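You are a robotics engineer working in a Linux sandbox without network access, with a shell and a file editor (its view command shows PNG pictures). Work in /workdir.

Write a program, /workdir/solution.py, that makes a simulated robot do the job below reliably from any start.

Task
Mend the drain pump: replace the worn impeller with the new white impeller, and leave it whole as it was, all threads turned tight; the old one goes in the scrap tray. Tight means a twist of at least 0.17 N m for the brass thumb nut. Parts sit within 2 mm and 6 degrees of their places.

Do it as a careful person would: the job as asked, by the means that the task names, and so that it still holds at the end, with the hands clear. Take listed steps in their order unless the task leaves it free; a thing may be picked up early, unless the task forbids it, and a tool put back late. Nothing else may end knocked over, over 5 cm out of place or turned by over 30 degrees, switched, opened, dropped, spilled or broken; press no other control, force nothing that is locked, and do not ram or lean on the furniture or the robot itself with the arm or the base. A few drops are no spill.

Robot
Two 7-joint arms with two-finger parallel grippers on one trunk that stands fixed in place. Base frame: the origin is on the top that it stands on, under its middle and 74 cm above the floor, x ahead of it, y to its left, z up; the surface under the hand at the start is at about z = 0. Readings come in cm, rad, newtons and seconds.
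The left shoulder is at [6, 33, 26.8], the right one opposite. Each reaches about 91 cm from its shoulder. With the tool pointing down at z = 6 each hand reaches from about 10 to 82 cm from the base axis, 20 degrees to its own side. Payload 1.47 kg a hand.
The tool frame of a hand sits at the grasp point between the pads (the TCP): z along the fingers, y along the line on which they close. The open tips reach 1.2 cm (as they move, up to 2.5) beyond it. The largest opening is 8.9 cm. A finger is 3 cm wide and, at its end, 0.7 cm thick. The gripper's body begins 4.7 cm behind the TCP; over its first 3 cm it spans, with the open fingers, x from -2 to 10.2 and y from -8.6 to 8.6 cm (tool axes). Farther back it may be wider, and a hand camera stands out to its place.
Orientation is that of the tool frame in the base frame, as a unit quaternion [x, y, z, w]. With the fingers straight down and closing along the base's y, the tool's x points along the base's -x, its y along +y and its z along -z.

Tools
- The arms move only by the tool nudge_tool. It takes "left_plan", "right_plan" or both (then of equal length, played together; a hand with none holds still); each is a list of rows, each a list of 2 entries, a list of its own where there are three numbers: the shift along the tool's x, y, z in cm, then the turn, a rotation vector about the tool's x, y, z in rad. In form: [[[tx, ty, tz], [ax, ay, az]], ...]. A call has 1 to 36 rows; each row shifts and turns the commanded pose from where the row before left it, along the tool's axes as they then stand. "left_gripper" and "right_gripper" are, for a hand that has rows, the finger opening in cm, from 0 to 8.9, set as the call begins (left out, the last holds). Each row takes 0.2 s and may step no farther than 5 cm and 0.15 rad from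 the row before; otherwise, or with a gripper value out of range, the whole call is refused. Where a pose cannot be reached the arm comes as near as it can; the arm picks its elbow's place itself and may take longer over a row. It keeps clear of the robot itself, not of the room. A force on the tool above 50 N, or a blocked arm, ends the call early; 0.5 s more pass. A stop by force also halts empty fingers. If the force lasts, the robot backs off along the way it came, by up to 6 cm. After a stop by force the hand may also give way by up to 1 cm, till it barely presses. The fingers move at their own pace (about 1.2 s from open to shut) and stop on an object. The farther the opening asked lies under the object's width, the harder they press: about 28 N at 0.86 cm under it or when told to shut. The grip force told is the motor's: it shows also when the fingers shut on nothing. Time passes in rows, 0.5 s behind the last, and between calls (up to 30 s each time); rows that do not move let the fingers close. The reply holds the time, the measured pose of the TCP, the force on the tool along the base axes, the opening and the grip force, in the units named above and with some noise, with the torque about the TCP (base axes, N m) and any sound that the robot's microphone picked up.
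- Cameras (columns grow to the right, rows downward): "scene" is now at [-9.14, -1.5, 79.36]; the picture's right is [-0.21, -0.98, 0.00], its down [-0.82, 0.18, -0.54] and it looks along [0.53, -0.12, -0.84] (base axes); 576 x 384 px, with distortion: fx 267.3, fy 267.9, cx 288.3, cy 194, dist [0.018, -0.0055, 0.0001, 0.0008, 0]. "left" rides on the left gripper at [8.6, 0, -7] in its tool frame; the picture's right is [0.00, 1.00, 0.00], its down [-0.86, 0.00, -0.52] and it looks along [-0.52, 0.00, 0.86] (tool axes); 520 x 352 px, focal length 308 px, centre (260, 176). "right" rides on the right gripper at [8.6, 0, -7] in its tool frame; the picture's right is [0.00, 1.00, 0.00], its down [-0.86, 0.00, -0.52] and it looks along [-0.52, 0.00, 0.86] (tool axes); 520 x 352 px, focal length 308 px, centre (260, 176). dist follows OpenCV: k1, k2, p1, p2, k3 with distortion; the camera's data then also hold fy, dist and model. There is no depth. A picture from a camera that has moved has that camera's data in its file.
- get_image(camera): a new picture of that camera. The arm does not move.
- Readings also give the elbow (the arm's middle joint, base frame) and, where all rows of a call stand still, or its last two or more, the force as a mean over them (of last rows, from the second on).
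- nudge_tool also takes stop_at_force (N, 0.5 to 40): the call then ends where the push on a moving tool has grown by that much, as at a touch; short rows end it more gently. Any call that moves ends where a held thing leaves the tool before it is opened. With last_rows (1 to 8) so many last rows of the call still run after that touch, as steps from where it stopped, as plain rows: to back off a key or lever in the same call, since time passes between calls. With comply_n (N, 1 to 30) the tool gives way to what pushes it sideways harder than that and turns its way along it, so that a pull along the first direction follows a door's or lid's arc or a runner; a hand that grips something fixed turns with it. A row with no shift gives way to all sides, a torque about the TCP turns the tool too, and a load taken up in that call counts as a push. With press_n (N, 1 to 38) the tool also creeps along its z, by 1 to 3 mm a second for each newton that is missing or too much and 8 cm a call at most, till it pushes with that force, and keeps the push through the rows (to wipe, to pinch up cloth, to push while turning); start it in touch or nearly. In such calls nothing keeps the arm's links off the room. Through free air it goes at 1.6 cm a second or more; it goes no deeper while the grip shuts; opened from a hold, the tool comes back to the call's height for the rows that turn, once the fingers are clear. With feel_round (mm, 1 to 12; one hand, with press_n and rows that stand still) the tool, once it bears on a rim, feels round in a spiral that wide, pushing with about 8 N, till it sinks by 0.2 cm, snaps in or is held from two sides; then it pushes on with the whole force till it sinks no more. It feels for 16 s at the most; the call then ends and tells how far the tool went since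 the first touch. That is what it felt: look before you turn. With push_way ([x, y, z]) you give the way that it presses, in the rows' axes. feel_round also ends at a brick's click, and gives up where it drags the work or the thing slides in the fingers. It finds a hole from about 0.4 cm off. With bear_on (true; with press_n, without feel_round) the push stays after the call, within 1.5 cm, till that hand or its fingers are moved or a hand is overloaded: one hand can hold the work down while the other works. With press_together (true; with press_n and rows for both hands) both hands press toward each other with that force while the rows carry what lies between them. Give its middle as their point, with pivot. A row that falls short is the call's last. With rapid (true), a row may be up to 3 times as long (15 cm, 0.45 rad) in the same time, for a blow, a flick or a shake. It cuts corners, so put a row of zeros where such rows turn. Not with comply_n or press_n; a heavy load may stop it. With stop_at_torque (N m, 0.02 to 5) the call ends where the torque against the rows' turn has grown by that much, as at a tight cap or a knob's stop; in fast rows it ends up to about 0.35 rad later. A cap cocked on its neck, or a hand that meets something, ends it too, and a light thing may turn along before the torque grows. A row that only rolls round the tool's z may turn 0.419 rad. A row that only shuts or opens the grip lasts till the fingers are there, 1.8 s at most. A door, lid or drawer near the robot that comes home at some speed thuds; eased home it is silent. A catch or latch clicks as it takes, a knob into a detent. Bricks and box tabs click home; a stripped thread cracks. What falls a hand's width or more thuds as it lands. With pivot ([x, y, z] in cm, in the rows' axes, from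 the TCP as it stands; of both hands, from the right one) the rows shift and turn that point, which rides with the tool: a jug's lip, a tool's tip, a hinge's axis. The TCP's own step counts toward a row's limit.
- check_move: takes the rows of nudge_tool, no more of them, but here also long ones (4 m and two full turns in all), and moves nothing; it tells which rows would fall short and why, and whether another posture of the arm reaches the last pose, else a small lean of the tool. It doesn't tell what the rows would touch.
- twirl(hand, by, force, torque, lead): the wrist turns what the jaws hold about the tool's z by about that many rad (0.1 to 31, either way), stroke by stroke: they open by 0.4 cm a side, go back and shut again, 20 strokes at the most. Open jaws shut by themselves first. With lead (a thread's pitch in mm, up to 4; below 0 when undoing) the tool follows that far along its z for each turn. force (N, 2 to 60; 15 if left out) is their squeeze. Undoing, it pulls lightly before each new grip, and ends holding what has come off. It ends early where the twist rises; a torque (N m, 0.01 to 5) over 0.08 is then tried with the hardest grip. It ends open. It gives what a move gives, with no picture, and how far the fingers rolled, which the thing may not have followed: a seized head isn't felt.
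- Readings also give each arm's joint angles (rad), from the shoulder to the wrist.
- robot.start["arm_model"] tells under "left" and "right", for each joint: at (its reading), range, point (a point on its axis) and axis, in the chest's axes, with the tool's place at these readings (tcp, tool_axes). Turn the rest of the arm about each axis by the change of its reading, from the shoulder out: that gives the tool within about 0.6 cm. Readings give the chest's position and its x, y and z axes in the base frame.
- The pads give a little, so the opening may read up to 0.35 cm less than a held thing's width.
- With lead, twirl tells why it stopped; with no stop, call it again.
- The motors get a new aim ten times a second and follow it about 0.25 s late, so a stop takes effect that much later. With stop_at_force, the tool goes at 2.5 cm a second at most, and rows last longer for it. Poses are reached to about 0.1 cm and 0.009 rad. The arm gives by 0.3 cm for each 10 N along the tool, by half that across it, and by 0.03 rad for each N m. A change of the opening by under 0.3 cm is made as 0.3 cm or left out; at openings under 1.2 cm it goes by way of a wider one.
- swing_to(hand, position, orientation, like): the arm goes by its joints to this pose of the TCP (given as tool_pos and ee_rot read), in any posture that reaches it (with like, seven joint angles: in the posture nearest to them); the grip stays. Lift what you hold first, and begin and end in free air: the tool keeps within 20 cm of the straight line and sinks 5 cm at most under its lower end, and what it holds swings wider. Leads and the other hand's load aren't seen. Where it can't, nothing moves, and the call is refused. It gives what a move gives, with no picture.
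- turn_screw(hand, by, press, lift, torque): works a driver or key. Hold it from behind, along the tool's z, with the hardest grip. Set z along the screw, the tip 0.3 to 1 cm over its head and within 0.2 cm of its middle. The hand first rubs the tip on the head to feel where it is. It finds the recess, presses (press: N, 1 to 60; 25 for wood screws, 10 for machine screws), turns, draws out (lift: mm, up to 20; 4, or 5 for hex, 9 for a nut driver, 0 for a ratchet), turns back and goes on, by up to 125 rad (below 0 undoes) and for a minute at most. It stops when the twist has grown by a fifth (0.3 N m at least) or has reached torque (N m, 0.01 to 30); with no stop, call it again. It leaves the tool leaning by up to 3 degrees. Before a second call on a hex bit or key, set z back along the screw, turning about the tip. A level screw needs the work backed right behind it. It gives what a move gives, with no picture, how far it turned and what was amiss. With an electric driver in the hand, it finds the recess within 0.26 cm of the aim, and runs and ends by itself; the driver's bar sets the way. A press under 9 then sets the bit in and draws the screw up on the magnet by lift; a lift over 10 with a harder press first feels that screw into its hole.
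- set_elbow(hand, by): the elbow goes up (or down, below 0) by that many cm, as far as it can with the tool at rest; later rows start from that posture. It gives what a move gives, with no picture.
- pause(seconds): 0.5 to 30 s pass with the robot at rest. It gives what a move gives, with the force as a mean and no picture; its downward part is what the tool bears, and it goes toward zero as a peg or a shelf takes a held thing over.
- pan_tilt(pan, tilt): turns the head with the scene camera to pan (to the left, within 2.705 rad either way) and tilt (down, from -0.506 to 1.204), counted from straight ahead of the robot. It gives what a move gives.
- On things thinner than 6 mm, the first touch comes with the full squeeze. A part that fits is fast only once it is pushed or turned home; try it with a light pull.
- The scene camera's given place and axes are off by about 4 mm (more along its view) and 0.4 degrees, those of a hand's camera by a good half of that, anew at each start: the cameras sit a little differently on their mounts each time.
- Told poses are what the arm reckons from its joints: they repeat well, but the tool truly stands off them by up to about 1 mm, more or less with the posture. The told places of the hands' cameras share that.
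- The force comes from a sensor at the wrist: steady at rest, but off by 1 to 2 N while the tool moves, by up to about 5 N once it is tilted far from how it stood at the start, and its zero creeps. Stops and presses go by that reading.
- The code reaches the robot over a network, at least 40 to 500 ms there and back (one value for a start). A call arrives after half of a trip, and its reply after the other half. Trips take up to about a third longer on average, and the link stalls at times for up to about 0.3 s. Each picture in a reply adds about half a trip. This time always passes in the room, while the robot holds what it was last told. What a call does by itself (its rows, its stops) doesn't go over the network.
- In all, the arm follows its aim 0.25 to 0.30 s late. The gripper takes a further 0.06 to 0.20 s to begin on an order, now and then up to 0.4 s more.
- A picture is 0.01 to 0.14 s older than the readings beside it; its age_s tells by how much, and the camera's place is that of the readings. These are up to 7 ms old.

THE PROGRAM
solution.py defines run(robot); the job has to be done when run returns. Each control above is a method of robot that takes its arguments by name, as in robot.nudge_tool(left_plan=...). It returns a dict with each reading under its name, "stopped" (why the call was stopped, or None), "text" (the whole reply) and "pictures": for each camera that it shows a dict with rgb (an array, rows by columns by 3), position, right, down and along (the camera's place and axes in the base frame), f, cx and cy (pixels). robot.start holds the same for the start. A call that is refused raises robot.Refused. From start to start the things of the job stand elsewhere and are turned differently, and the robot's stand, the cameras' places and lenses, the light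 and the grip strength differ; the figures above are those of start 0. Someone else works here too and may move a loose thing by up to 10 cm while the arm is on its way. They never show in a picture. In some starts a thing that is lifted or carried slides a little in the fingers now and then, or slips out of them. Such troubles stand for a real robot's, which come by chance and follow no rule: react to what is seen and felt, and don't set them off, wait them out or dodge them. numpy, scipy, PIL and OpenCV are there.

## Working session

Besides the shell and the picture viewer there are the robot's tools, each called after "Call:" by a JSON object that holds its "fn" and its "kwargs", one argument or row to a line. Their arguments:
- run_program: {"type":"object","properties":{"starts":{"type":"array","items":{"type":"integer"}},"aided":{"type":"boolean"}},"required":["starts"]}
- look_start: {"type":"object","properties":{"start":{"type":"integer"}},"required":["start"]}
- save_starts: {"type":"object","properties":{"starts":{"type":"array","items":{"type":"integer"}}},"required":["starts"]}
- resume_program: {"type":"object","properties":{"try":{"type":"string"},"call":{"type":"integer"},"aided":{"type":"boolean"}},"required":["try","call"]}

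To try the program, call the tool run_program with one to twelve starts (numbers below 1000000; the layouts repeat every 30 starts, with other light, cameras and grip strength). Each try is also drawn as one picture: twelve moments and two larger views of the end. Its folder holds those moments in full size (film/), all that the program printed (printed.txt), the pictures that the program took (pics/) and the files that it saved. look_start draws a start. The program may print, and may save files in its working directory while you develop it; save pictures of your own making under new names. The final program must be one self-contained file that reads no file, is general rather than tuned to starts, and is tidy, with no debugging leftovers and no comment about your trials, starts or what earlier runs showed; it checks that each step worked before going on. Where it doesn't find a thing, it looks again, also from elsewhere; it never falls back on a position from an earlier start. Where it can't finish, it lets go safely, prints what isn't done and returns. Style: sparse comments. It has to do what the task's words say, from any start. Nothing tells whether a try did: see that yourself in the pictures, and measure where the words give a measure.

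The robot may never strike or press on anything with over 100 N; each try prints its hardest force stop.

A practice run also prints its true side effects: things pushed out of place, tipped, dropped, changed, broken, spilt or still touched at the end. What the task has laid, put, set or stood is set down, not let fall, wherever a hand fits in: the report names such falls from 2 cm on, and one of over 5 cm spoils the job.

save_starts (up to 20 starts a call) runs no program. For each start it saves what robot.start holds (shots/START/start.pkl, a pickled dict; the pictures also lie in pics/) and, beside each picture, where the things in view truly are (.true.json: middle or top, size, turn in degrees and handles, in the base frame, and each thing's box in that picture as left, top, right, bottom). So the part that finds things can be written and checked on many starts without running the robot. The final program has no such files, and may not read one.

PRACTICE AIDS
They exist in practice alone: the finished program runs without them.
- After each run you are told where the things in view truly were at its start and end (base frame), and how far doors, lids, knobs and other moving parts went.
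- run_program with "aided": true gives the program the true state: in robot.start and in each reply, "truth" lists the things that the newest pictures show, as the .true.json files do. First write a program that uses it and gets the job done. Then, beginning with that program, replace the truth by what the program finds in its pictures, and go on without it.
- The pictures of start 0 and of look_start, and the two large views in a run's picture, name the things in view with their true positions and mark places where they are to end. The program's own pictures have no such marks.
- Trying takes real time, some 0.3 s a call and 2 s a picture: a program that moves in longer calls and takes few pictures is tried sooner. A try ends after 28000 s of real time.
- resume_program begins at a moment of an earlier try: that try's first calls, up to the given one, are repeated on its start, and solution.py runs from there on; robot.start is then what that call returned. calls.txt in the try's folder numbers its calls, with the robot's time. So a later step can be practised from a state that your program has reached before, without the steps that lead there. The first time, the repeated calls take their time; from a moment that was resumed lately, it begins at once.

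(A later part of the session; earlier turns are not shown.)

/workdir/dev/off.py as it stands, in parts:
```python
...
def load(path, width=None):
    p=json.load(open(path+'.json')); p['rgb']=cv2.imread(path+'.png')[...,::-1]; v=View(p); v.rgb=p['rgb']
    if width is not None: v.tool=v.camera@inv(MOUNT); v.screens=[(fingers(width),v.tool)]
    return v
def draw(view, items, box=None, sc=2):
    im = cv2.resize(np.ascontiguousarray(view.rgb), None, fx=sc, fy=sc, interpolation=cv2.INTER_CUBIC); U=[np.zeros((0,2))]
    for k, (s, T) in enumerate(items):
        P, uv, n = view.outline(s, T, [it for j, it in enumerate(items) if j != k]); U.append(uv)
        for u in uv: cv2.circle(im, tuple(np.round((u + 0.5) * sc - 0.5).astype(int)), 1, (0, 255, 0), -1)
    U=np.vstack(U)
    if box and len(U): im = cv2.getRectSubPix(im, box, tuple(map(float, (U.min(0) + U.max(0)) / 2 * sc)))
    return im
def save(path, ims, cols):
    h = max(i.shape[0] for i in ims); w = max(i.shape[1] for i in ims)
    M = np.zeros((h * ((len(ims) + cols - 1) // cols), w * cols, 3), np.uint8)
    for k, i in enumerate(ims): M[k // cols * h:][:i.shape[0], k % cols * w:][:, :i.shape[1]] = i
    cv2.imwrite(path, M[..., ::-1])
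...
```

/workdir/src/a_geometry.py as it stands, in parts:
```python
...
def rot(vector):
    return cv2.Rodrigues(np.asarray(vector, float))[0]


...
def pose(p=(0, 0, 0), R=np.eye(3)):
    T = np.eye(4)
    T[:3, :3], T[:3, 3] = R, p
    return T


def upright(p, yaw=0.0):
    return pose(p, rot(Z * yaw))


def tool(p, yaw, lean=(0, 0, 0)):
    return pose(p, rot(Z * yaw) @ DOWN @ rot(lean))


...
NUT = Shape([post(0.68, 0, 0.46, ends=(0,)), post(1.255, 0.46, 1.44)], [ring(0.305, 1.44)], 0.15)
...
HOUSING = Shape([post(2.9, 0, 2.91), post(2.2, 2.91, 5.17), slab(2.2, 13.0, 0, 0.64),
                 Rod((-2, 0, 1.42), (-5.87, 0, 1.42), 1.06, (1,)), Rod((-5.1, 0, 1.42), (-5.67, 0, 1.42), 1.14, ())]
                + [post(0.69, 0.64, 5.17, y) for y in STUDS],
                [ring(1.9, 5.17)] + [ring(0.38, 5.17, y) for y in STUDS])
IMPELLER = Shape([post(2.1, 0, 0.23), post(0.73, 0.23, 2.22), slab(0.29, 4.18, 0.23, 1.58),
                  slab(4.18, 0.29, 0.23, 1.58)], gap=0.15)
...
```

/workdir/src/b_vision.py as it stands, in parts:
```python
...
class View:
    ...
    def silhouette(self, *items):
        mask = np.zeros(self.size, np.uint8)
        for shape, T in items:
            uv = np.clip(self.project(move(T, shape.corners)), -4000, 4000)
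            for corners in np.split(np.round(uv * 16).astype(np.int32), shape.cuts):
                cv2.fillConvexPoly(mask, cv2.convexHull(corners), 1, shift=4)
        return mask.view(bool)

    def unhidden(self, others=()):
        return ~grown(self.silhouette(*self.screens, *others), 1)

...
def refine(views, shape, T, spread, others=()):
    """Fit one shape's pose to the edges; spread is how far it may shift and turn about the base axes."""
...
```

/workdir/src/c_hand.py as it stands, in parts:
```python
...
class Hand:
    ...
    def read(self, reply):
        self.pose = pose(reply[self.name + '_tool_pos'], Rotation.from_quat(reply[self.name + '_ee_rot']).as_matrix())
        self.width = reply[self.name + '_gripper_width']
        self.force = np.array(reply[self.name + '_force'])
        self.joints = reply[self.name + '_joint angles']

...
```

```bash
cd /workdir; grep -v get_image runs/021_start1/trace.txt | cut -c1-230 | sed -n '12,260p'
```

```text
     adjust 0.68 [-0.251, 0.26, 0.002, -0.0, 0.384, -0.119, -0.064, 0.002, 0.002, -0.001]
     adjust 0.65 [-0.251, 0.26, 0.002, 0.0, 0.386, -0.116, -0.063, 0.002, 0.002, -0.001]
     adjust 0.65 [0.358, 0.376, 0.002, 0.018, 0.387, -0.116, -0.064, 0.002, 0.002, -0.001]
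     adjust 0.68 [0.358, 0.376, 0.002, 0.017, 0.385, -0.118, -0.064, 0.002, 0.002, -0.001]
== approach white impeller
#14 nudge r n18 {'right_gripper': 5.4} t39 p[24.01, 12.55, 8.62] y3.50 l[0.0, 0.0] F[-0.1, 0.1, 0.1] w5.4 g0.0 j7 0.827 
   sightings white impeller ['[23.54, 12.8, 0.0] yaw 9.5 tilt 0.0', '[23.54, 12.8, 0.0] yaw 99.5 tilt 0.0']
     refine 0.71 [23.59, 12.82, 0.0] yaw 9.3 tilt 0.0 moved [0.05, 0.02, 0.0]
     refine 0.71 [23.59, 12.82, 0.0] yaw 99.3 tilt 0.0 moved [0.05, 0.02, 0.0]
   recognised white impeller [23.59, 12.82, 0.0] yaw 9.3 tilt 0.0 [([23.6, 12.8, 1.2], 99.0, 0, [0.0, 2.3])]
== fetch first thumb nut
== approach first thumb nut
#17 nudge r n13 {'right_gripper': 3.7} t44 p[36.8, 0.41, 21.56] y3.14 l[0.0, -0.0] F[0.1, 0.0, 0.0] w3.69 g0.0 j7 0.827 
     refine 0.53 [36.78, 0.44, 12.8] yaw -0.0 tilt 0.0 moved [0.0, -0.0, -0.0]
   recognised first thumb nut [36.78, 0.44, 12.8] yaw -0.0 tilt 0.0 [([36.8, 0.4, 13.5], -90.0, 0, [12.8, 14.3]), ([36.8, -10.4, 13.5], -90.0, 0, [12.8, 14.3])]
#19 nudge r n2  t45 p[36.8, 0.38, 18.54] y3.14 l[0.0, -0.0] F[-0.2, -0.1, -0.1] w3.69 g0.1 j7 0.822 
#20 nudge r n8 {'stop_at_force': 6} t48 p[36.81, 0.42, 15.55] y3.14 l[0.0, -0.0] F[0.0, 0.0, 0.1] w3.69 g0.0 j7 0.815 
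     refine 0.76 [36.79, 0.43, 12.8] yaw -0.0 tilt 0.0 moved [0.01, -0.02, -0.0]
   recognised first thumb nut [36.79, 0.43, 12.8] yaw -0.0 tilt 0.0 [([36.8, 0.4, 13.5], -90.0, 0, [12.8, 14.3]), ([36.8, -10.4, 13.5], -90.0, 0, [12.8, 14.3])]
== unscrew first thumb nut
#22 twirl r n0 {'by': -31, 'force': 25, 'lead': -1} t112 p[36.78, 0.41, 15.83] y0.35 l[0.0, -0.01] F[-0.1, 0.0, 0.1] w3.8 g0.1 j7 -2.653 fingers rolled: -12.933 | strokes: 6
#23 nudge r n1 {'right_gripper': 3.7} t113 p[36.78, 0.41, 15.83] y0.35 l[0.0, -0.01] F[0.0, -0.1, 0.1] w3.8 g0.0 j7 -2.653 
#24 nudge r n1  t114 p[36.81, 0.41, 15.85] y0.35 l[-0.0, 0.0] F[0.0, -0.1, 0.1] w3.8 g0.0 j7 -2.66 
#25 twirl r n0 {'by': -31, 'force': 25, 'lead': -1} t176 p[36.76, 0.39, 16.05] y0.35 l[-0.01, -0.0] F[-0.1, 0.1, -0.1] w3.8 g0.0 j7 -2.662 fingers rolled: -12.566 | strokes: 5
#26 nudge r n1 {'right_gripper': 3.7} t177 p[36.76, 0.39, 16.05] y0.35 l[-0.01, -0.0] F[-0.1, 0.0, -0.1] w3.8 g0.0 j7 -2.662 
#27 nudge r n1  t178 p[36.76, 0.42, 16.06] y0.35 l[-0.0, 0.0] F[-0.1, -0.2, -0.1] w3.8 g0.1 j7 -2.653 
#28 twirl r n0 {'by': -31, 'force': 25, 'lead': -1} t239 p[36.82, 0.42, 16.8] y0.35 l[0.0, -0.0] F[-0.1, -0.1, -0.8] w2.48 g28.1 j7 -2.648 fingers rolled: -12.566 | strokes: 5 | stopped: it has come off its thread and is still hel
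#29 nudge r n6 {'stop_at_force': 40} t241 p[36.86, 0.45, 18.39] y0.35 l[0.0, -0.0] F[0.2, -0.1, -0.8] w2.48 g28.3 j7 -2.656 
== park first thumb nut
     refine 0.57 [36.85, 0.42, 15.6] yaw -0.0 tilt 0.1 moved [0.01, -0.01, -0.0]
     refine 0.60 [36.96, 0.48, 15.47] yaw 0.0 tilt 2.6 moved [0.12, 0.06, -0.14]
     refine 0.60 [36.96, 0.49, 15.46] yaw -0.8 tilt 2.7 moved [0.12, 0.06, -0.11]
   held [0.03, -0.01, 2.79] [0.004, 0.002, -0.346] [36.85, 0.42, 15.6] yaw -0.0 tilt 0.1 [([36.8, 0.4, 16.3], -70.0, 0, [15.5, 17.0]), ([36.8, -10.4, 13.5], -90.0, 0, [12.8, 14.3])]
#31 nudge r n12  t245 p[22.03, -3.99, 9.76] y0.35 l[0.0, -0.0] F[-0.2, -0.3, -1.0] w2.48 g28.3 j7 -2.578 
     refine 0.68 [22.01, -4.02, 6.96] yaw -0.0 tilt 0.2 moved [-0.01, 0.0, -0.01]
     refine 0.70 [22.09, -3.99, 6.88] yaw -0.0 tilt 0.6 moved [0.07, 0.03, -0.1]
     refine 0.67 [22.09, -3.98, 6.88] yaw -3.6 tilt 0.6 moved [0.07, 0.03, -0.13]
   held [0.04, -0.01, 2.8] [0.002, 0.002, -0.346] [22.01, -4.02, 6.96] yaw -0.0 tilt 0.2 [([22.0, -4.0, 7.6], -63.0, 0, [6.9, 8.4]), ([36.8, -10.4, 13.5], -90.0, 0, [12.8, 14.3])]
== set_down first thumb nut
#33 nudge r n3  t247 p[22.06, -3.95, 3.99] y0.35 l[0.0, -0.0] F[-0.1, -0.2, -0.9] w2.48 g27.8 j7 -2.461 
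     refine 0.57 [22.03, -3.97, 1.19] yaw -0.0 tilt 0.1 moved [-0.01, 0.01, -0.01]
     refine 0.60 [22.14, -3.95, 1.08] yaw -0.0 tilt 1.0 moved [0.1, 0.03, -0.11]
     refine 0.61 [22.12, -3.94, 1.09] yaw -8.6 tilt 0.5 moved [0.08, 0.04, -0.1]
   held [-0.05, 0.0, 2.9] [-0.0, -0.004, -0.496] [22.12, -3.94, 1.09] yaw -8.6 tilt 0.5 [([22.0, -4.0, 1.9], -63.0, 0, [1.1, 2.6]), ([36.8, -10.4, 13.5], -90.0, 0, [12.8, 14.3])]
#35 nudge r n9 {'stop_at_force': 4} t250 p[22.04, -3.93, 2.85] y0.46 l[0.0, 0.0] F[-0.2, -0.3, 0.1] w2.48 g28.1 j7 -2.529 stopped in row 8 (right hand): the force on the tool changed by as much as was asked; the commanded pose now
#36 nudge r n1 {'right_gripper': 3.7} t251 p[22.04, -3.93, 2.84] y0.46 l[0.0, 0.0] F[0.1, 0.0, -0.3] w3.69 g0.0 j7 -2.538 
#37 nudge r n7  t253 p[22.03, -3.99, 8.86] y0.46 l[-0.0, 0.01] F[0.3, 0.0, -0.6] w3.69 g0.1 j7 -2.702 
     refine 0.64 [22.08, -3.98, 0.0] yaw -2.3 tilt 0.0 moved [0.01, -0.06, 0.0]
   now [22.08, -3.98, 0.0] yaw -2.3 tilt 0.0 [([22.0, -4.0, 0.8], -56.0, 0, [0.0, 1.5]), ([36.8, -10.4, 13.5], -90.0, 0, [12.8, 14.3])]
== fetch second thumb nut
== approach second thumb nut
#40 nudge r n15 {'right_gripper': 3.7} t258 p[36.81, -10.39, 21.61] y-0.79 l[0.0, -0.0] F[-0.1, -0.1, -0.4] w3.69 g0.1 j7 -1.841 
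     refine 0.70 [36.81, -10.44, 12.8] yaw -0.0 tilt 0.0 moved [0.04, -0.08, -0.0]
   recognised second thumb nut [36.81, -10.44, 12.8] yaw -0.0 tilt 0.0 [([22.0, -4.0, 0.8], -56.0, 0, [0.0, 1.5]), ([36.8, -10.4, 13.5], -90.0, 0, [12.8, 14.3])]
#42 nudge r n2  t260 p[36.81, -10.36, 18.62] y-0.78 l[0.0, -0.0] F[-0.1, -0.1, -0.2] w3.69 g0.1 j7 -1.833 
#43 nudge r n8 {'stop_at_force': 6} t262 p[36.76, -10.41, 15.57] y-0.78 l[0.0, -0.0] F[0.1, 0.0, -0.3] w3.69 g0.1 j7 -1.817 
     refine 0.74 [36.78, -10.4, 12.8] yaw -0.0 tilt 0.0 moved [-0.03, 0.04, -0.0]
   recognised second thumb nut [36.78, -10.4, 12.8] yaw -0.0 tilt 0.0 [([22.0, -4.0, 0.8], -56.0, 0, [0.0, 1.5]), ([36.8, -10.4, 13.5], -90.0, 0, [12.8, 14.3])]
== unscrew second thumb nut
#45 twirl r n0 {'by': -31, 'force': 25, 'lead': -1} t333 p[36.81, -10.39, 15.79] y0.09 l[0.0, 0.0] F[-0.2, -0.2, 0.0] w3.76 g0.0 j7 -2.623 fingers rolled: -13.456 | strokes: 6
#46 nudge r n1 {'right_gripper': 3.7} t334 p[36.81, -10.39, 15.79] y0.09 l[0.0, 0.0] F[-0.2, 0.0, -0.1] w3.76 g0.0 j7 -2.623 
#47 nudge r n1  t335 p[36.81, -10.39, 15.78] y0.09 l[0.0, 0.0] F[-0.3, -0.1, -0.1] w3.76 g0.0 j7 -2.623 
#48 twirl r n0 {'by': -31, 'force': 25, 'lead': -1} t398 p[36.8, -10.36, 15.95] y0.10 l[0.01, -0.01] F[0.0, 0.1, -0.1] w3.76 g0.0 j7 -2.609 fingers rolled: -12.566 | strokes: 5
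#49 nudge r n1 {'right_gripper': 3.7} t399 p[36.8, -10.37, 15.95] y0.10 l[0.01, -0.01] F[-0.1, 0.1, 0.0] w3.76 g0.1 j7 -2.609 
#50 nudge r n1  t400 p[36.81, -10.47, 15.95] y0.10 l[-0.0, 0.0] F[0.0, 0.1, -0.2] w3.76 g0.0 j7 -2.627 
#51 twirl r n0 {'by': -31, 'force': 25, 'lead': -1} t474 p[36.79, -10.42, 16.74] y0.26 l[-0.0, -0.01] F[-0.2, 0.3, -0.7] w2.4 g27.9 j7 -2.779 fingers rolled: -15.882 | strokes: 6 | stopped: it has come off its thread and is still 
#52 nudge r n6 {'stop_at_force': 40} t476 p[36.77, -10.42, 18.41] y0.26 l[-0.0, -0.0] F[-0.1, -0.2, -0.6] w2.4 g27.8 j7 -2.779 
== park second thumb nut
     refine 0.58 [36.77, -10.42, 15.65] yaw -0.0 tilt 0.1 moved [0.01, -0.0, -0.0]
     refine 0.63 [36.86, -10.43, 15.54] yaw 0.0 tilt 1.8 moved [0.11, -0.01, -0.11]
     refine 0.67 [36.65, -10.55, 15.75] yaw -0.7 tilt 5.3 moved [-0.11, -0.13, 0.18]
   held [0.16, -0.1, 2.66] [-0.087, 0.042, -0.275] [36.65, -10.55, 15.75] yaw -0.7 tilt 5.3 [([22.0, -4.0, 0.8], -56.0, 0, [0.0, 1.5]), ([36.8, -10.4, 16.3], 150.0, 0, [15.5, 17.1])]
#54 nudge r n14  t481 p[33.94, 11.92, 9.66] y0.27 l[-0.08, -0.05] F[0.1, 0.3, -0.6] w2.4 g27.4 j7 -2.358 
     refine 0.64 [33.88, 12.03, 7.0] yaw -0.3 tilt 0.3 moved [-0.0, -0.0, 0.0]
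     refine 0.63 [33.86, 12.03, 7.01] yaw -0.3 tilt 0.8 moved [-0.02, -0.0, 0.01]
     refine 0.60 [33.89, 12.04, 6.98] yaw -3.2 tilt 0.8 moved [0.01, 0.01, -0.02]
   held [0.16, -0.1, 2.66] [-0.087, 0.043, -0.275] [33.88, 12.03, 7.0] yaw -0.3 tilt 0.3 [([22.0, -4.0, 0.8], -56.0, 0, [0.0, 1.5]), ([34.0, 12.1, 7.6], 151.0, 5, [6.7, 8.5])]
== set_down second thumb nut
#56 nudge r n3  t482 p[34.11, 11.87, 3.95] y0.27 l[-0.08, -0.05] F[-0.2, 0.1, -0.3] w2.4 g28.0 j7 -2.318 
     refine 0.58 [34.05, 11.95, 1.29] yaw -0.4 tilt 0.3 moved [-0.01, -0.01, -0.0]
     refine 0.58 [34.01, 11.94, 1.3] yaw -0.4 tilt 1.1 moved [-0.05, -0.02, 0.01]
     refine 0.58 [34.06, 11.94, 1.29] yaw 16.7 tilt 1.1 moved [-0.01, -0.03, 0.0]
   held [0.18, -0.11, 2.65] [-0.089, 0.044, -0.275] [34.05, 11.95, 1.29] yaw -0.4 tilt 0.3 [([22.0, -4.0, 0.8], -56.0, 0, [0.0, 1.5]), ([34.2, 12.0, 1.8], 151.0, 5, [0.9, 2.7])]
#58 nudge r n10 {'stop_at_force': 4} t485 p[34.11, 11.92, 2.91] y0.26 l[-0.08, -0.06] F[-0.2, 0.1, 0.3] w2.4 g28.1 j7 -2.321 stopped in row 8 (right hand): the force on the tool changed by as much as was asked; the commanded pose 
#59 nudge r n1 {'right_gripper': 3.7} t487 p[34.11, 11.92, 2.91] y0.26 l[-0.08, -0.06] F[-0.1, 0.1, -0.1] w3.64 g0.0 j7 -2.321 
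#60 nudge r n7  t489 p[34.04, 11.91, 8.91] y0.26 l[-0.08, -0.06] F[-0.4, 0.2, -0.1] w3.64 g0.0 j7 -2.342 
     refine 0.63 [34.24, 12.18, 0.0] yaw -0.8 tilt 0.0 moved [0.18, 0.18, 0.0]
   now [34.24, 12.18, 0.0] yaw -0.8 tilt 0.0 [([22.0, -4.0, 0.8], -56.0, 0, [0.0, 1.5]), ([34.2, 12.2, 0.8], 150.0, 0, [0.0, 1.5])]
== fetch lid
== approach lid
#63 nudge r n13 {'right_gripper': 4.25} t493 p[36.84, -5.0, 21.7] y0.00 l[-0.01, -0.0] F[0.0, 0.2, -0.1] w4.24 g0.0 j7 -2.429 
     refine 0.73 [36.84, -5.0, 11.41] yaw -0.2 tilt 0.0 moved [0.06, -0.05, 0.01]
   recognised lid [36.84, -5.0, 11.41] yaw -0.2 tilt 0.0 [([36.8, -5.0, 13.6], -90.0, 0, [11.4, 15.8])]
#65 nudge r n2  t495 p[36.87, -4.94, 18.68] y-0.01 l[0.0, -0.0] F[0.1, -0.2, 0.4] w4.24 g0.0 j7 -2.409 
#66 nudge r n8 {'stop_at_force': 6} t497 p[36.83, -5.0, 15.72] y-0.01 l[0.0, -0.0] F[0.0, 0.0, 0.1] w4.24 g0.0 j7 -2.405 
     refine 0.74 [36.79, -5.0, 11.41] yaw -0.1 tilt 0.0 moved [-0.05, 0.01, -0.0]
   recognised lid [36.79, -5.0, 11.41] yaw -0.1 tilt 0.0 [([36.8, -5.0, 13.6], -90.0, 0, [11.4, 15.8])]
#68 nudge r n1 {'right_gripper': 0.0} t499 p[36.83, -5.0, 15.75] y-0.01 l[0.0, -0.0] F[-0.2, 0.0, 0.3] w3.0 g27.4 j7 -2.405 
#69 nudge r n14 {'stop_at_force': 40} t503 p[36.85, -5.01, 19.91] y-0.01 l[0.0, -0.0] F[-0.2, 0.2, -0.3] w3.0 g27.5 j7 -2.412 
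== park lid
     refine 0.77 [36.82, -5.03, 15.58] yaw -0.0 tilt 0.1 moved [0.01, 0.0, 0.01]
     refine 0.77 [36.81, -5.03, 15.58] yaw -0.0 tilt 0.1 moved [0.01, 0.0, 0.02]
     refine 0.77 [36.81, -5.03, 15.58] yaw -0.0 tilt 0.1 moved [0.01, 0.0, 0.09]
   held [0.04, 0.0, 4.33] [0.004, 0.0, 0.006] [36.82, -5.03, 15.58] yaw -0.0 tilt 0.1 [([36.8, -5.0, 17.8], -90.0, 0, [15.6, 20.0])]
#71 nudge r n12  t507 p[46.02, 12.09, 11.41] y-0.01 l[0.0, -0.0] F[0.1, 0.2, -0.1] w3.0 g27.5 j7 -2.234 
     refine 0.77 [46.0, 12.08, 7.08] yaw -0.1 tilt 0.2 moved [0.0, 0.0, -0.0]
     refine 0.78 [46.0, 12.08, 7.08] yaw -0.1 tilt 0.2 moved [0.0, 0.0, -0.0]
     refine 0.77 [46.0, 12.08, 7.08] yaw -0.1 tilt 0.2 moved [0.0, 0.0, 0.11]
   held [0.04, 0.0, 4.33] [0.004, 0.0, 0.005] [46.0, 12.08, 7.08] yaw -0.1 tilt 0.2 [([45.9, 12.0, 9.2], -90.0, 0, [7.0, 11.4])]
== set_down lid
#73 nudge r n3  t509 p[46.05, 12.05, 5.5] y-0.01 l[0.0, -0.0] F[-0.3, 0.1, 0.0] w3.0 g28.8 j7 -2.222 
     refine 0.79 [46.01, 12.04, 1.17] yaw -0.0 tilt 0.1 moved [-0.01, 0.0, 0.0]
     refine 0.79 [46.01, 12.04, 1.17] yaw -0.0 tilt 0.1 moved [-0.01, 0.0, 0.01]
     refine 0.79 [46.01, 12.04, 1.17] yaw -0.0 tilt 0.1 moved [-0.01, 0.0, 0.08]
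   held [0.05, 0.0, 4.33] [0.004, 0.0, 0.005] [46.01, 12.04, 1.17] yaw -0.0 tilt 0.1 [([46.0, 12.0, 3.3], -90.0, 0, [1.1, 5.5])]
#75 nudge r n10 {'stop_at_force': 4} t512 p[46.06, 12.04, 4.34] y-0.01 l[0.0, -0.0] F[-0.3, 0.0, 0.5] w3.0 g28.2 j7 -2.218 stopped in row 9 (right hand): the force on the tool changed by as much as was asked; the commanded pose no
#76 nudge r n1 {'right_gripper': 4.25} t514 p[46.0, 12.05, 4.33] y-0.01 l[0.0, -0.0] F[-0.1, 0.1, -0.1] w4.28 g0.1 j7 -2.217 
#77 nudge r n7  t516 p[45.98, 12.03, 10.34] y-0.01 l[0.0, -0.0] F[-0.2, 0.2, -0.2] w4.28 g0.0 j7 -2.224 
     refine 0.77 [45.95, 12.02, -0.0] yaw -0.0 tilt 0.0 moved [-0.07, -0.0, -0.0]
   now [45.95, 12.02, -0.0] yaw -0.0 tilt 0.0 [([46.0, 12.0, 2.2], -90.0, 0, [0.0, 4.4])]
== fetch housing
== approach housing
#80 nudge r n12 {'right_gripper': 5.6000000000000005} t520 p[36.9, -5.01, 18.85] y0.00 l[0.0, 0.01] F[-0.2, 0.1, -0.2] w5.6 g0.1 j7 -2.431 
     refine 0.73 [36.82, -5.02, 6.81] yaw -0.0 tilt 0.1 moved [0.05, -0.07, 0.01]
   recognised housing [36.82, -5.02, 6.81] yaw -0.0 tilt 0.1 [([35.3, -5.0, 9.4], -90.0, 0, [6.8, 12.0])]
#82 nudge r n2  t522 p[36.87, -4.98, 15.81] y0.00 l[-0.0, 0.0] F[-0.1, 0.1, 0.1] w5.6 g0.0 j7 -2.424 
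#83 nudge r n8 {'stop_at_force': 6} t524 p[36.84, -5.0, 12.86] y0.00 l[0.0, -0.01] F[-0.1, 0.1, 0.1] w5.6 g0.1 j7 -2.409 
     refine 0.65 [36.8, -5.0, 6.81] yaw 0.1 tilt 0.1 moved [-0.02, 0.02, -0.0]
   recognised housing None [([35.3, -5.0, 9.4], -90.0, 0, [6.8, 12.0])]
!! fetch: the housing has moved [([35.3, -5.0, 9.4], -90.0, 0, [6.8, 12.0])]
Trying again: the housing has moved.
#85 nudge r n1 {'right_gripper': 5.6000000000000005} t526 p[36.85, -5.01, 12.88] y0.00 l[0.0, -0.01] F[0.0, 0.0, 0.1] w5.6 g0.1 j7 -2.409 
#86 nudge r n9 {'stop_at_force': 15} t530 p[36.84, -5.05, 20.95] y0.00 l[0.0, -0.01] F[-0.2, 0.1, -0.1] w5.6 g0.1 j7 -2.429 
== fetch housing
== approach housing
#88 nudge r n3 {'right_gripper': 5.6000000000000005} t532 p[36.84, -5.05, 18.86] y0.00 l[0.0, -0.0] F[0.0, 0.1, 0.2] w5.6 g0.1 j7 -2.426 
     refine 0.74 [36.82, -4.99, 6.81] yaw 0.0 tilt 0.0 moved [0.05, -0.04, 0.0]
   recognised housing [36.82, -4.99, 6.81] yaw 0.0 tilt 0.0 [([35.3, -5.0, 9.4], -90.0, 0, [6.8, 12.0])]
#90 nudge r n2  t534 p[36.84, -4.93, 15.86] y0.00 l[0.0, -0.0] F[-0.3, 0.2, 0.0] w5.6 g0.0 j7 -2.417 
#91 nudge r n8 {'stop_at_force': 6} t536 p[36.89, -4.96, 12.84] y0.00 l[0.0, -0.0] F[-0.3, 0.3, 0.0] w5.6 g0.1 j7 -2.407 
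     refine 0.67 [36.84, -5.01, 6.8] yaw 0.1 tilt 0.1 moved [0.01, -0.02, -0.01]
   recognised housing [36.84, -5.01, 6.8] yaw 0.1 tilt 0.1 [([35.3, -5.0, 9.4], -90.0, 0, [6.8, 12.0])]
#93 nudge r n1 {'right_gripper': 0.0} t538 p[36.9, -4.94, 12.88] y0.00 l[0.0, -0.01] F[-0.3, 0.3, 0.3] w4.4 g27.4 j7 -2.407 
#94 nudge r n30 {'stop_at_force': 40} t545 p[36.85, -4.98, 21.48] y0.00 l[0.0, -0.01] F[-0.1, 0.1, -0.5] w4.4 g27.4 j7 -2.429 
== park housing
     refine 0.63 [36.82, -4.99, 15.4] yaw 0.2 tilt 0.4 moved [0.03, 0.01, 0.0]
     refine 0.63 [36.82, -4.99, 15.41] yaw 0.2 tilt 0.4 moved [0.03, 0.01, 0.01]
     refine 0.45 [36.69, -4.98, 15.64] yaw 0.5 tilt 2.0 moved [0.05, 0.01, 0.02]
   held [0.07, 0.01, 6.08] [0.003, -0.001, -0.001] [36.82, -4.99, 15.4] yaw 0.2 tilt 0.4 [([35.3, -5.0, 18.0], -90.0, 0, [15.4, 20.6])]
#96 nudge r n17  t551 p[46.07, -22.03, 12.95] y-1.56 l[0.0, -0.0] F[-0.4, 0.1, -0.3] w4.4 g27.1 j7 -1.311 
     refine 0.59 [46.07, -21.98, 6.88] yaw -89.7 tilt 0.3 moved [0.0, -0.01, 0.01]
     refine 0.60 [46.07, -21.97, 6.89] yaw -89.7 tilt 0.3 moved [0.0, -0.0, 0.02]
     refine 0.60 [46.07, -21.97, 6.89] yaw -89.7 tilt 0.3 moved [0.0, -0.0, 0.02]
   held [0.06, 0.01, 6.07] [0.003, -0.003, -0.001] [46.07, -21.98, 6.88] yaw -89.7 tilt 0.3 [([46.1, -20.5, 9.5], -180.0, 0, [6.9, 12.1])]
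== set_down housing
#98 nudge r n3  t553 p[46.02, -22.02, 7.21] y-1.56 l[0.0, -0.0] F[-0.5, 0.2, -0.3] w4.4 g26.8 j7 -1.306 
     refine 0.64 [46.02, -21.96, 1.15] yaw -89.7 tilt 0.3 moved [-0.0, 0.01, 0.01]
     refine 0.64 [46.02, -21.96, 1.16] yaw -89.6 tilt 0.3 moved [0.0, 0.01, 0.02]
     refine 0.64 [46.02, -21.96, 1.16] yaw -89.6 tilt 0.3 moved [0.0, -0.03, -0.02]
   held [0.07, 0.01, 6.06] [0.003, -0.003, -0.001] [46.02, -21.96, 1.15] yaw -89.7 tilt 0.3 [([46.0, -20.5, 3.8], -180.0, 0, [1.1, 6.4])]
#100 nudge r n10 {'stop_at_force': 4} t556 p[46.04, -22.02, 6.08] y-1.56 l[0.0, 0.01] F[-0.4, 0.3, 0.5] w4.4 g27.5 j7 -1.318 stopped in row 8 (right hand): the force on the tool changed by as much as was asked; the commanded pose 
#101 nudge r n1 {'right_gripper': 5.6000000000000005} t557 p[46.03, -22.02, 6.07] y-1.56 l[0.0, 0.01] F[-0.4, 0.3, 0.0] w5.6 g0.1 j7 -1.318 
#102 nudge r n7  t559 p[46.06, -22.03, 12.16] y-1.56 l[0.0, 0.01] F[-0.1, 0.3, 0.2] w5.6 g0.1 j7 -1.321 
     refine 0.65 [46.04, -21.95, 0.0] yaw -89.7 tilt 0.0 moved [0.0, -0.04, 0.0]
   now [46.04, -21.95, 0.0] yaw -89.7 tilt 0.0 [([46.0, -20.5, 2.6], -180.0, 0, [0.0, 5.2])]
== fetch worn impeller
== approach worn impeller
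#105 nudge r n10 {'right_gripper': 5.4} t563 p[36.8, -4.83, 15.38] y-1.57 l[0.0, -0.01] F[-0.2, 0.3, -0.1] w5.28 g0.2 j7 -0.85 
     refine 0.65 [36.79, -4.94, 6.8] yaw 0.3 tilt 0.0 moved [0.01, 0.01, 0.0]
   recognised worn impeller None [([36.8, -5.0, 8.0], -90.0, 0, [6.8, 9.1])]
#107 nudge r n13 {'right_gripper': 7.0} t566 p[36.81, -5.0, 29.93] y-0.16 l[-0.0, -0.0] F[-0.6, 0.5, -0.2] w7.0 g0.1 j7 -2.276 
   sightings worn impeller ['[48.08, -19.89, 0.0] yaw 88.1 tilt 0.0', '[48.13, -19.98, 0.0] yaw 89.7 tilt 0.0', '[43.19, -20.76, 0.0] yaw 12.0 tilt 0.0']
!! approach: neither hand can get at the worn impeller [([36.8, -5.0, 8.0], -90.0, 0, [6.8, 9.1])]
Trying again: neither hand can get at the worn impeller.
#109 nudge r n1 {'right_gripper': 7.0} t568 p[36.81, -5.0, 29.92] y-0.16 l[-0.0, -0.0] F[-0.6, 0.4, -0.2] w7.0 g0.1 j7 -2.274 
#110 nudge r n9 {'stop_at_force': 15} t572 p[36.81, -5.05, 37.93] y-0.16 l[-0.0, -0.0] F[-0.6, 0.2, -0.3] w7.0 g0.1 j7 -2.272 
== fetch worn impeller
== approach worn impeller
#112 nudge r n36 {'right_gripper': 5.4} t581 p[36.85, -5.02, 17.98] y1.69 l[-0.01, 0.0] F[-0.4, 0.1, 0.2] w5.4 g0.1 j7 2.114 
#113 nudge r n2 {'right_gripper': 5.4} t582 p[36.83, -5.06, 15.37] y1.57 l[-0.01, 0.0] F[-0.6, 0.3, 0.1] w5.4 g0.0 j7 2.257 
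   sightings worn impeller []
   recognised worn impeller None [([36.8, -5.0, 8.0], -90.0, 0, [6.8, 9.1])]
#115 nudge r n36 {'right_gripper': 7.0} t591 p[36.86, -5.04, 29.71] y-0.28 l[-0.0, -0.0] F[-0.3, 0.1, 0.0] w7.0 g0.1 j7 -2.155 
#116 nudge r n2 {'right_gripper': 7.0} t592 p[36.8, -5.03, 30.05] y-0.16 l[-0.0, -0.0] F[-0.5, 0.3, 0.2] w7.0 g0.1 j7 -2.274 
   sightings worn impeller ['[48.16, -19.84, 0.0] yaw 89.8 tilt 0.0', '[48.34, -19.89, 0.0] yaw 62.2 tilt 0.0']
!! approach: neither hand can get at the worn impeller [([36.8, -5.0, 8.0], -90.0, 0, [6.8, 9.1])]
Trying again: neither hand can get at the worn impeller.
#118 nudge r n1 {'right_gripper': 7.0} t594 p[36.8, -5.02, 30.04] y-0.16 l[-0.0, -0.0] F[-0.3, 0.4, 0.1] w7.0 g0.1 j7 -2.274 
#119 nudge r n9 {'stop_at_force': 15} t598 p[36.76, -5.09, 38.07] y-0.16 l[-0.0, -0.0] F[-0.5, 0.2, 0.0] w7.0 g0.2 j7 -2.272 
== fetch worn impeller
== approach worn impeller
#121 nudge r n36 {'right_gripper': 5.4} t606 p[36.82, -5.1, 18.13] y1.70 l[-0.0, 0.0] F[-0.6, 0.4, 0.2] w5.4 g0.1 j7 2.108 
#122 nudge r n2 {'right_gripper': 5.4} t608 p[36.79, -5.04, 15.47] y1.58 l[0.0, 0.0] F[-0.7, -0.1, 0.2] w5.4 g0.1 j7 2.25 
   sightings worn impeller []
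   recognised worn impeller None [([36.8, -5.0, 8.0], -90.0, 0, [6.8, 9.1])]
#124 nudge r n36 {'right_gripper': 7.0} t616 p[36.79, -5.04, 29.75] y-0.29 l[-0.0, -0.0] F[-0.6, -0.2, 0.0] w7.0 g0.1 j7 -2.152 
#125 nudge r n2 {'right_gripper': 7.0} t617 p[36.8, -5.03, 30.12] y-0.16 l[-0.0, -0.0] F[-0.5, 0.2, -0.1] w7.0 g0.1 j7 -2.276 
   sightings worn impeller ['[48.12, -19.78, 0.0] yaw 83.0 tilt 0.0', '[48.22, -19.87, 0.0] yaw 53.6 tilt 0.0', '[43.15, -20.66, 0.0] yaw 45.9 tilt 0.0']
!! approach: neither hand can get at the worn impeller [([36.8, -5.0, 8.0], -90.0, 0, [6.8, 9.1])]
Trying again: neither hand can get at the worn impeller.
#127 nudge r n1 {'right_gripper': 7.0} t619 p[36.77, -5.02, 30.13] y-0.16 l[-0.0, -0.0] F[-0.6, 0.2, 0.0] w7.0 g0.1 j7 -2.274 
#128 nudge r n9 {'stop_at_force': 15} t623 p[36.74, -5.07, 38.15] y-0.16 l[-0.0, -0.0] F[-0.4, 0.3, 0.0] w7.0 g0.0 j7 -2.272 
== fetch worn impeller
== approach worn impeller
#130 nudge r n36 {'right_gripper': 5.4} t632 p[36.77, -5.02, 18.2] y1.70 l[-0.0, 0.01] F[-0.5, 0.3, 0.1] w5.4 g0.0 j7 2.105 
#131 nudge r n2 {'right_gripper': 5.4} t633 p[36.82, -5.09, 15.61] y1.58 l[-0.0, 0.0] F[-0.6, 0.0, -0.1] w5.4 g0.1 j7 2.248 
   sightings worn impeller []
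   recognised worn impeller None [([36.8, -5.0, 8.0], -90.0, 0, [6.8, 9.1])]
#133 nudge r n36 {'right_gripper': 7.0} t642 p[36.78, -5.12, 30.0] y-0.16 l[0.0, 0.0] F[-0.6, 0.2, 0.0] w7.0 g0.0 j7 -2.271 
#134 nudge r n1 {'right_gripper': 7.0} t643 p[36.79, -5.11, 30.02] y-0.16 l[0.0, -0.0] F[-0.6, 0.1, 0.0] w7.0 g0.0 j7 -2.271 
   sightings worn impeller ['[48.08, -19.8, 0.0] yaw 88.1 tilt 0.0', '[48.09, -19.85, 0.0] yaw 84.5 tilt 0.0']
!! approach: neither hand can get at the worn impeller [([36.8, -5.0, 8.0], -90.0, 0, [6.8, 9.1])]
Trying again: neither hand can get at the worn impeller.
#136 nudge r n1 {'right_gripper': 7.0} t644 p[36.79, -5.11, 30.02] y-0.16 l[0.0, -0.0] F[-0.7, 0.2, 0.1] w7.0 g0.0 j7 -2.271 
#137 nudge r n9 {'stop_at_force': 15} t648 p[36.72, -5.11, 38.03] y-0.16 l[0.0, -0.0] F[-0.5, 0.2, 0.0] w7.0 g0.1 j7 -2.267 
== fetch worn impeller
== approach worn impeller
#139 nudge r n36 {'right_gripper': 5.4} t657 p[36.73, -5.09, 18.12] y1.70 l[0.0, 0.0] F[-0.8, 0.2, 0.1] w5.4 g0.2 j7 2.091 
#140 nudge r n2 {'right_gripper': 5.4} t658 p[36.78, -5.05, 15.46] y1.57 l[-0.0, -0.0] F[-0.6, 0.1, 0.1] w5.4 g0.2 j7 2.239 
   sightings worn impeller []
   recognised worn impeller None [([36.8, -5.0, 8.0], -90.0, 0, [6.8, 9.1])]
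#142 nudge r n36 {'right_gripper': 7.0} t667 p[36.7, -5.05, 29.8] y-0.29 l[-0.0, -0.0] F[-0.5, 0.2, -0.4] w7.0 g0.0 j7 -2.154 
#143 nudge r n2 {'right_gripper': 7.0} t668 p[36.72, -5.08, 30.08] y-0.16 l[-0.0, -0.0] F[-0.7, 0.0, -0.1] w7.0 g0.0 j7 -2.278 
   sightings worn impeller ['[48.2, -19.73, 0.0] yaw 85.5 tilt 0.0', '[48.27, -19.86, 0.0] yaw 65.6 tilt 0.0']
!! approach: neither hand can get at the worn impeller [([36.8, -5.0, 8.0], -90.0, 0, [6.8, 9.1])]
Trying again: neither hand can get at the worn impeller.
#145 nudge r n1 {'right_gripper': 7.0} t669 p[36.7, -5.08, 30.17] y-0.17 l[-0.0, -0.0] F[-0.8, 0.3, -0.1] w7.0 g0.0 j7 -2.278 
#146 nudge r n8 {'stop_at_force': 15} t674 p[36.67, -5.12, 38.14] y-0.17 l[-0.0, -0.0] F[-0.6, 0.3, -0.2] w7.0 g0.1 j7 -2.274 
== fetch worn impeller
== approach worn impeller
#148 nudge r n36 {'right_gripper': 5.4} t682 p[36.7, -5.06, 18.16] y1.70 l[0.0, 0.0] F[-0.5, 0.0, 0.1] w5.4 g0.1 j7 2.1 
#149 nudge r n2 {'right_gripper': 5.4} t683 p[36.7, -5.01, 15.59] y1.57 l[0.0, 0.01] F[-0.5, 0.4, -0.2] w5.4 g0.0 j7 2.253 
   sightings worn impeller []
   recognised worn impeller None [([36.8, -5.0, 8.0], -90.0, 0, [6.8, 9.1])]
#151 nudge r n36 {'right_gripper': 7.0} t692 p[36.72, -5.06, 29.84] y-0.29 l[-0.0, -0.0] F[-0.3, 0.1, 0.1] w7.0 g0.1 j7 -2.154 
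#152 nudge r n2 {'right_gripper': 7.0} t693 p[36.69, -5.06, 30.14] y-0.16 l[0.0, -0.0] F[-0.6, 0.4, -0.1] w7.0 g0.1 j7 -2.272 
   sightings worn impeller ['[47.92, -19.65, 0.0] yaw 2.6 tilt 0.0', '[48.1, -19.83, 0.0] yaw 70.9 tilt 0.0']
!! approach: neither hand can get at the worn impeller [([36.8, -5.0, 8.0], -90.0, 0, [6.8, 9.1])]
Trying again: neither hand can get at the worn impeller.
#154 nudge r n1 {'right_gripper': 7.0} t695 p[36.69, -5.06, 30.13] y-0.17 l[0.0, -0.0] F[-0.5, 0.3, 0.0] w7.0 g0.1 j7 -2.272 
#155 nudge r n9 {'stop_at_force': 15} t699 p[36.7, -5.1, 38.19] y-0.17 l[-0.0, -0.0] F[-0.2, 0.1, -0.1] w7.0 g0.1 j7 -2.271 
Stopped: the worn impeller kept failing. Not done: put the worn impeller in the scrap tray; fit the white impeller; fit the housing; fit the lid; fit the first thumb nut; fit the second thumb nut.
== withdraw 
#156 nudge r n28  t705 p[21.83, -64.1, 38.06] y4.08 l[-0.0, 0.01] F[-0.3, 0.3, -0.1] w7.0 g0.0 j7 -1.78 
```

```bash
cd /workdir; head -c 600 runs/021_start1/calls.txt; echo; ls runs/021_start1/pics | grep png | tr '\n' ' '; ls -la --time-style=full-iso runs/021_start1/ | head; cat runs/021_start1/pics/02*_right.json | head -c 700
```

```text
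1 6.1 s nudge_tool
2 10.9 s nudge_tool
3 12.3 s pan_tilt
4 12.6 s get_image
5 19.7 s nudge_tool
6 19.9 s get_image
7 23.7 s nudge_tool
8 24.0 s get_image
9 27.8 s nudge_tool
10 28.1 s get_image
11 31.9 s nudge_tool
12 32.2 s get_image
13 34.4 s check_move
14 39.3 s nudge_tool
15 39.5 s get_image
16 40.1 s check_move
17 43.5 s nudge_tool
18 43.8 s get_image
19 45.1 s nudge_tool
20 47.7 s nudge_tool
21 47.9 s get_image
22 111.5 s twirl
23 112.6 s nudge_tool
24 113.7 s nudge_tool
25 176.3 s twirl
26 177.4 s nudge_tool
27 178.5 s nudge_tool
28 238.8 s twirl
29 240.8 s nudge_tool
30 241.1 s get_ima
000_left.png 000_right.png 000_scene.png 006_scene.png 009_right.png 011_right.png 014_right.png 016_right.png 020_right.png 024_right.png 028_right.png 040_right.png 042_right.png 044_right.png 049_right.png 052_right.png 055_right.png 067_right.png 069_right.png 071_right.png 075_right.png 078_right.png 081_right.png 085_right.png 087_right.png 089_right.png 093_right.png 096_right.png 099_right.png 105_right.png 108_right.png 111_right.png 113_right.png 115_right.png 120_right.png 123_right.png 125_right.png 131_right.png 135_right.png 141_right.png 144_right.png 151_right.png 154_right.png 161_right.png 164_right.png 170_right.png 174_right.png total 1588
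drwxr-xr-x  4 agent agent    4096 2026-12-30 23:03:40.153497720 +0000 .
drwxr-xr-x 32 agent agent    4096 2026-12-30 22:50:24.789464173 +0000 ..
-rw-r--r--  1 agent agent    3382 1970-01-01 00:00:00.000000000 +0000 calls.txt
drwxr-xr-x  2 agent agent    4096 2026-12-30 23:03:40.133497720 +0000 film
-rw-r--r--  1 agent agent 1511739 1970-01-01 00:00:00.000000000 +0000 film.png
drwxr-xr-x  2 agent agent    4096 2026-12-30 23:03:06.612562377 +0000 pics
-rw-r--r--  1 agent agent     582 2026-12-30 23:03:15.347673785 +0000 printed.txt
-rw-r--r--  1 agent agent   53908 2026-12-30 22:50:24.795651894 +0000 solution.py
-rw-r--r--  1 agent agent   26630 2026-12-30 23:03:15.347673785 +0000 trace.txt
{"position": [31.98, 15.46, 15.68], "right": [0.3546, -0.935, 0.0003], "down": [-0.8006, -0.3035, 0.5167], "along": [-0.4831, -0.1834, -0.8561], "f": 307.5, "cx": 260.0, "cy": 176.0, "age_s": 0.028}{"position": [45.34, 0.28, 28.58], "right": [0.0019, -1.0, -0.0032], "down": [-0.855, -0.0032, 0.5185], "along": [-0.5185, 0.0016, -0.855], "f": 307.5, "cx": 260.0, "cy": 176.0, "age_s": 0.041}{"position": [45.36, 0.34, 22.63], "right": [0.0019, -1.0, -0.0025], "down": [-0.8549, -0.003, 0.5189], "along": [-0.5189, 0.0011, -0.8549], "f": 307.5, "cx": 260.0, "cy": 176.0, "age_s": 0.043}
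```

```bash
cd /workdir; cat > dev/t7.py <<'E'
exec(open('dev/off.py').read())
C=pose((0.275,-0.11,-0.071),rot((0.003,0.003,-0.001)))
def L(n,w):
    v=load(f'runs/021_start1/pics/{n}_right',w); v.camera=v.camera@C; return v
def stats(v,shape,T,tag):
    T,s=refine([v],shape,T,[.3,.3,.05,.01,.01,.1]); m=v.silhouette((shape,T))&v.unhidden()
    print(tag,round(s,2),'r',np.round(np.percentile(v.chroma[0][m],[5,25,50,75,95]),2),'b',np.round(np.percentile(v.chroma[1][m],[5,25,50,75,95]),2),'l',np.round(np.percentile(v.chroma[2][m],[5,25,50,75,95]),2))
    return draw(v,[(shape,T)],(520,440),3 if shape is not HOUSING else 2)
ims=[stats(L('108',5.6),HOUSING,pose((36.8,-5,6.8)),'hous'),stats(L('131',5.4),IMPELLER,pose((36.8,-5,6.8)),'worn'),stats(L('020',5.4),IMPELLER,upright((23.6,12.8,0),.16),'new')]
for n,w,z in (('040',2.48,2.8),('042',2.48,2.8),('067',2.4,2.8)):
    v=L(n,w); T=v.tool@inv(tool(Z*z,0)); T,s=refine([v],NUT,T,[.1,.1,.03,.01,.01,.1]); stats(v,NUT,T,'nut'); ims.append(draw(v,[(NUT,T)],(520,440),6))
save('v/a.png',ims,3)
E
python dev/t7.py
```

```text
hous 0.68 r [-0.24 -0.22 -0.19 -0.15 -0.1 ] b [0.29 0.35 0.38 0.4  0.42] l [-1.65 -0.71 -0.34 -0.16  0.02]
worn 0.68 r [-0.08 -0.05 -0.03 -0.01  0.02] b [0.01 0.05 0.07 0.1  0.18] l [-1.1  -0.87 -0.65 -0.45 -0.3 ]
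new 0.71 r [-0.22 -0.21 -0.19 -0.16 -0.1 ] b [0.22 0.28 0.33 0.34 0.35] l [-0.45 -0.11  0.13  0.32  0.5 ]
nut 0.57 r [0.05 0.08 0.09 0.22 0.4 ] b [-1.41 -0.81 -0.74 -0.68 -0.3 ] l [-1.79 -0.54 -0.38 -0.3  -0.24]
nut 0.68 r [0.04 0.06 0.07 0.28 0.43] b [-1.57 -0.89 -0.67 -0.63 -0.42] l [-1.68 -0.58 -0.32 -0.23 -0.16]
nut 0.61 r [0.05 0.08 0.09 0.24 0.38] b [-1.54 -0.83 -0.75 -0.69 -0.29] l [-1.73 -0.51 -0.38 -0.31 -0.25]
```

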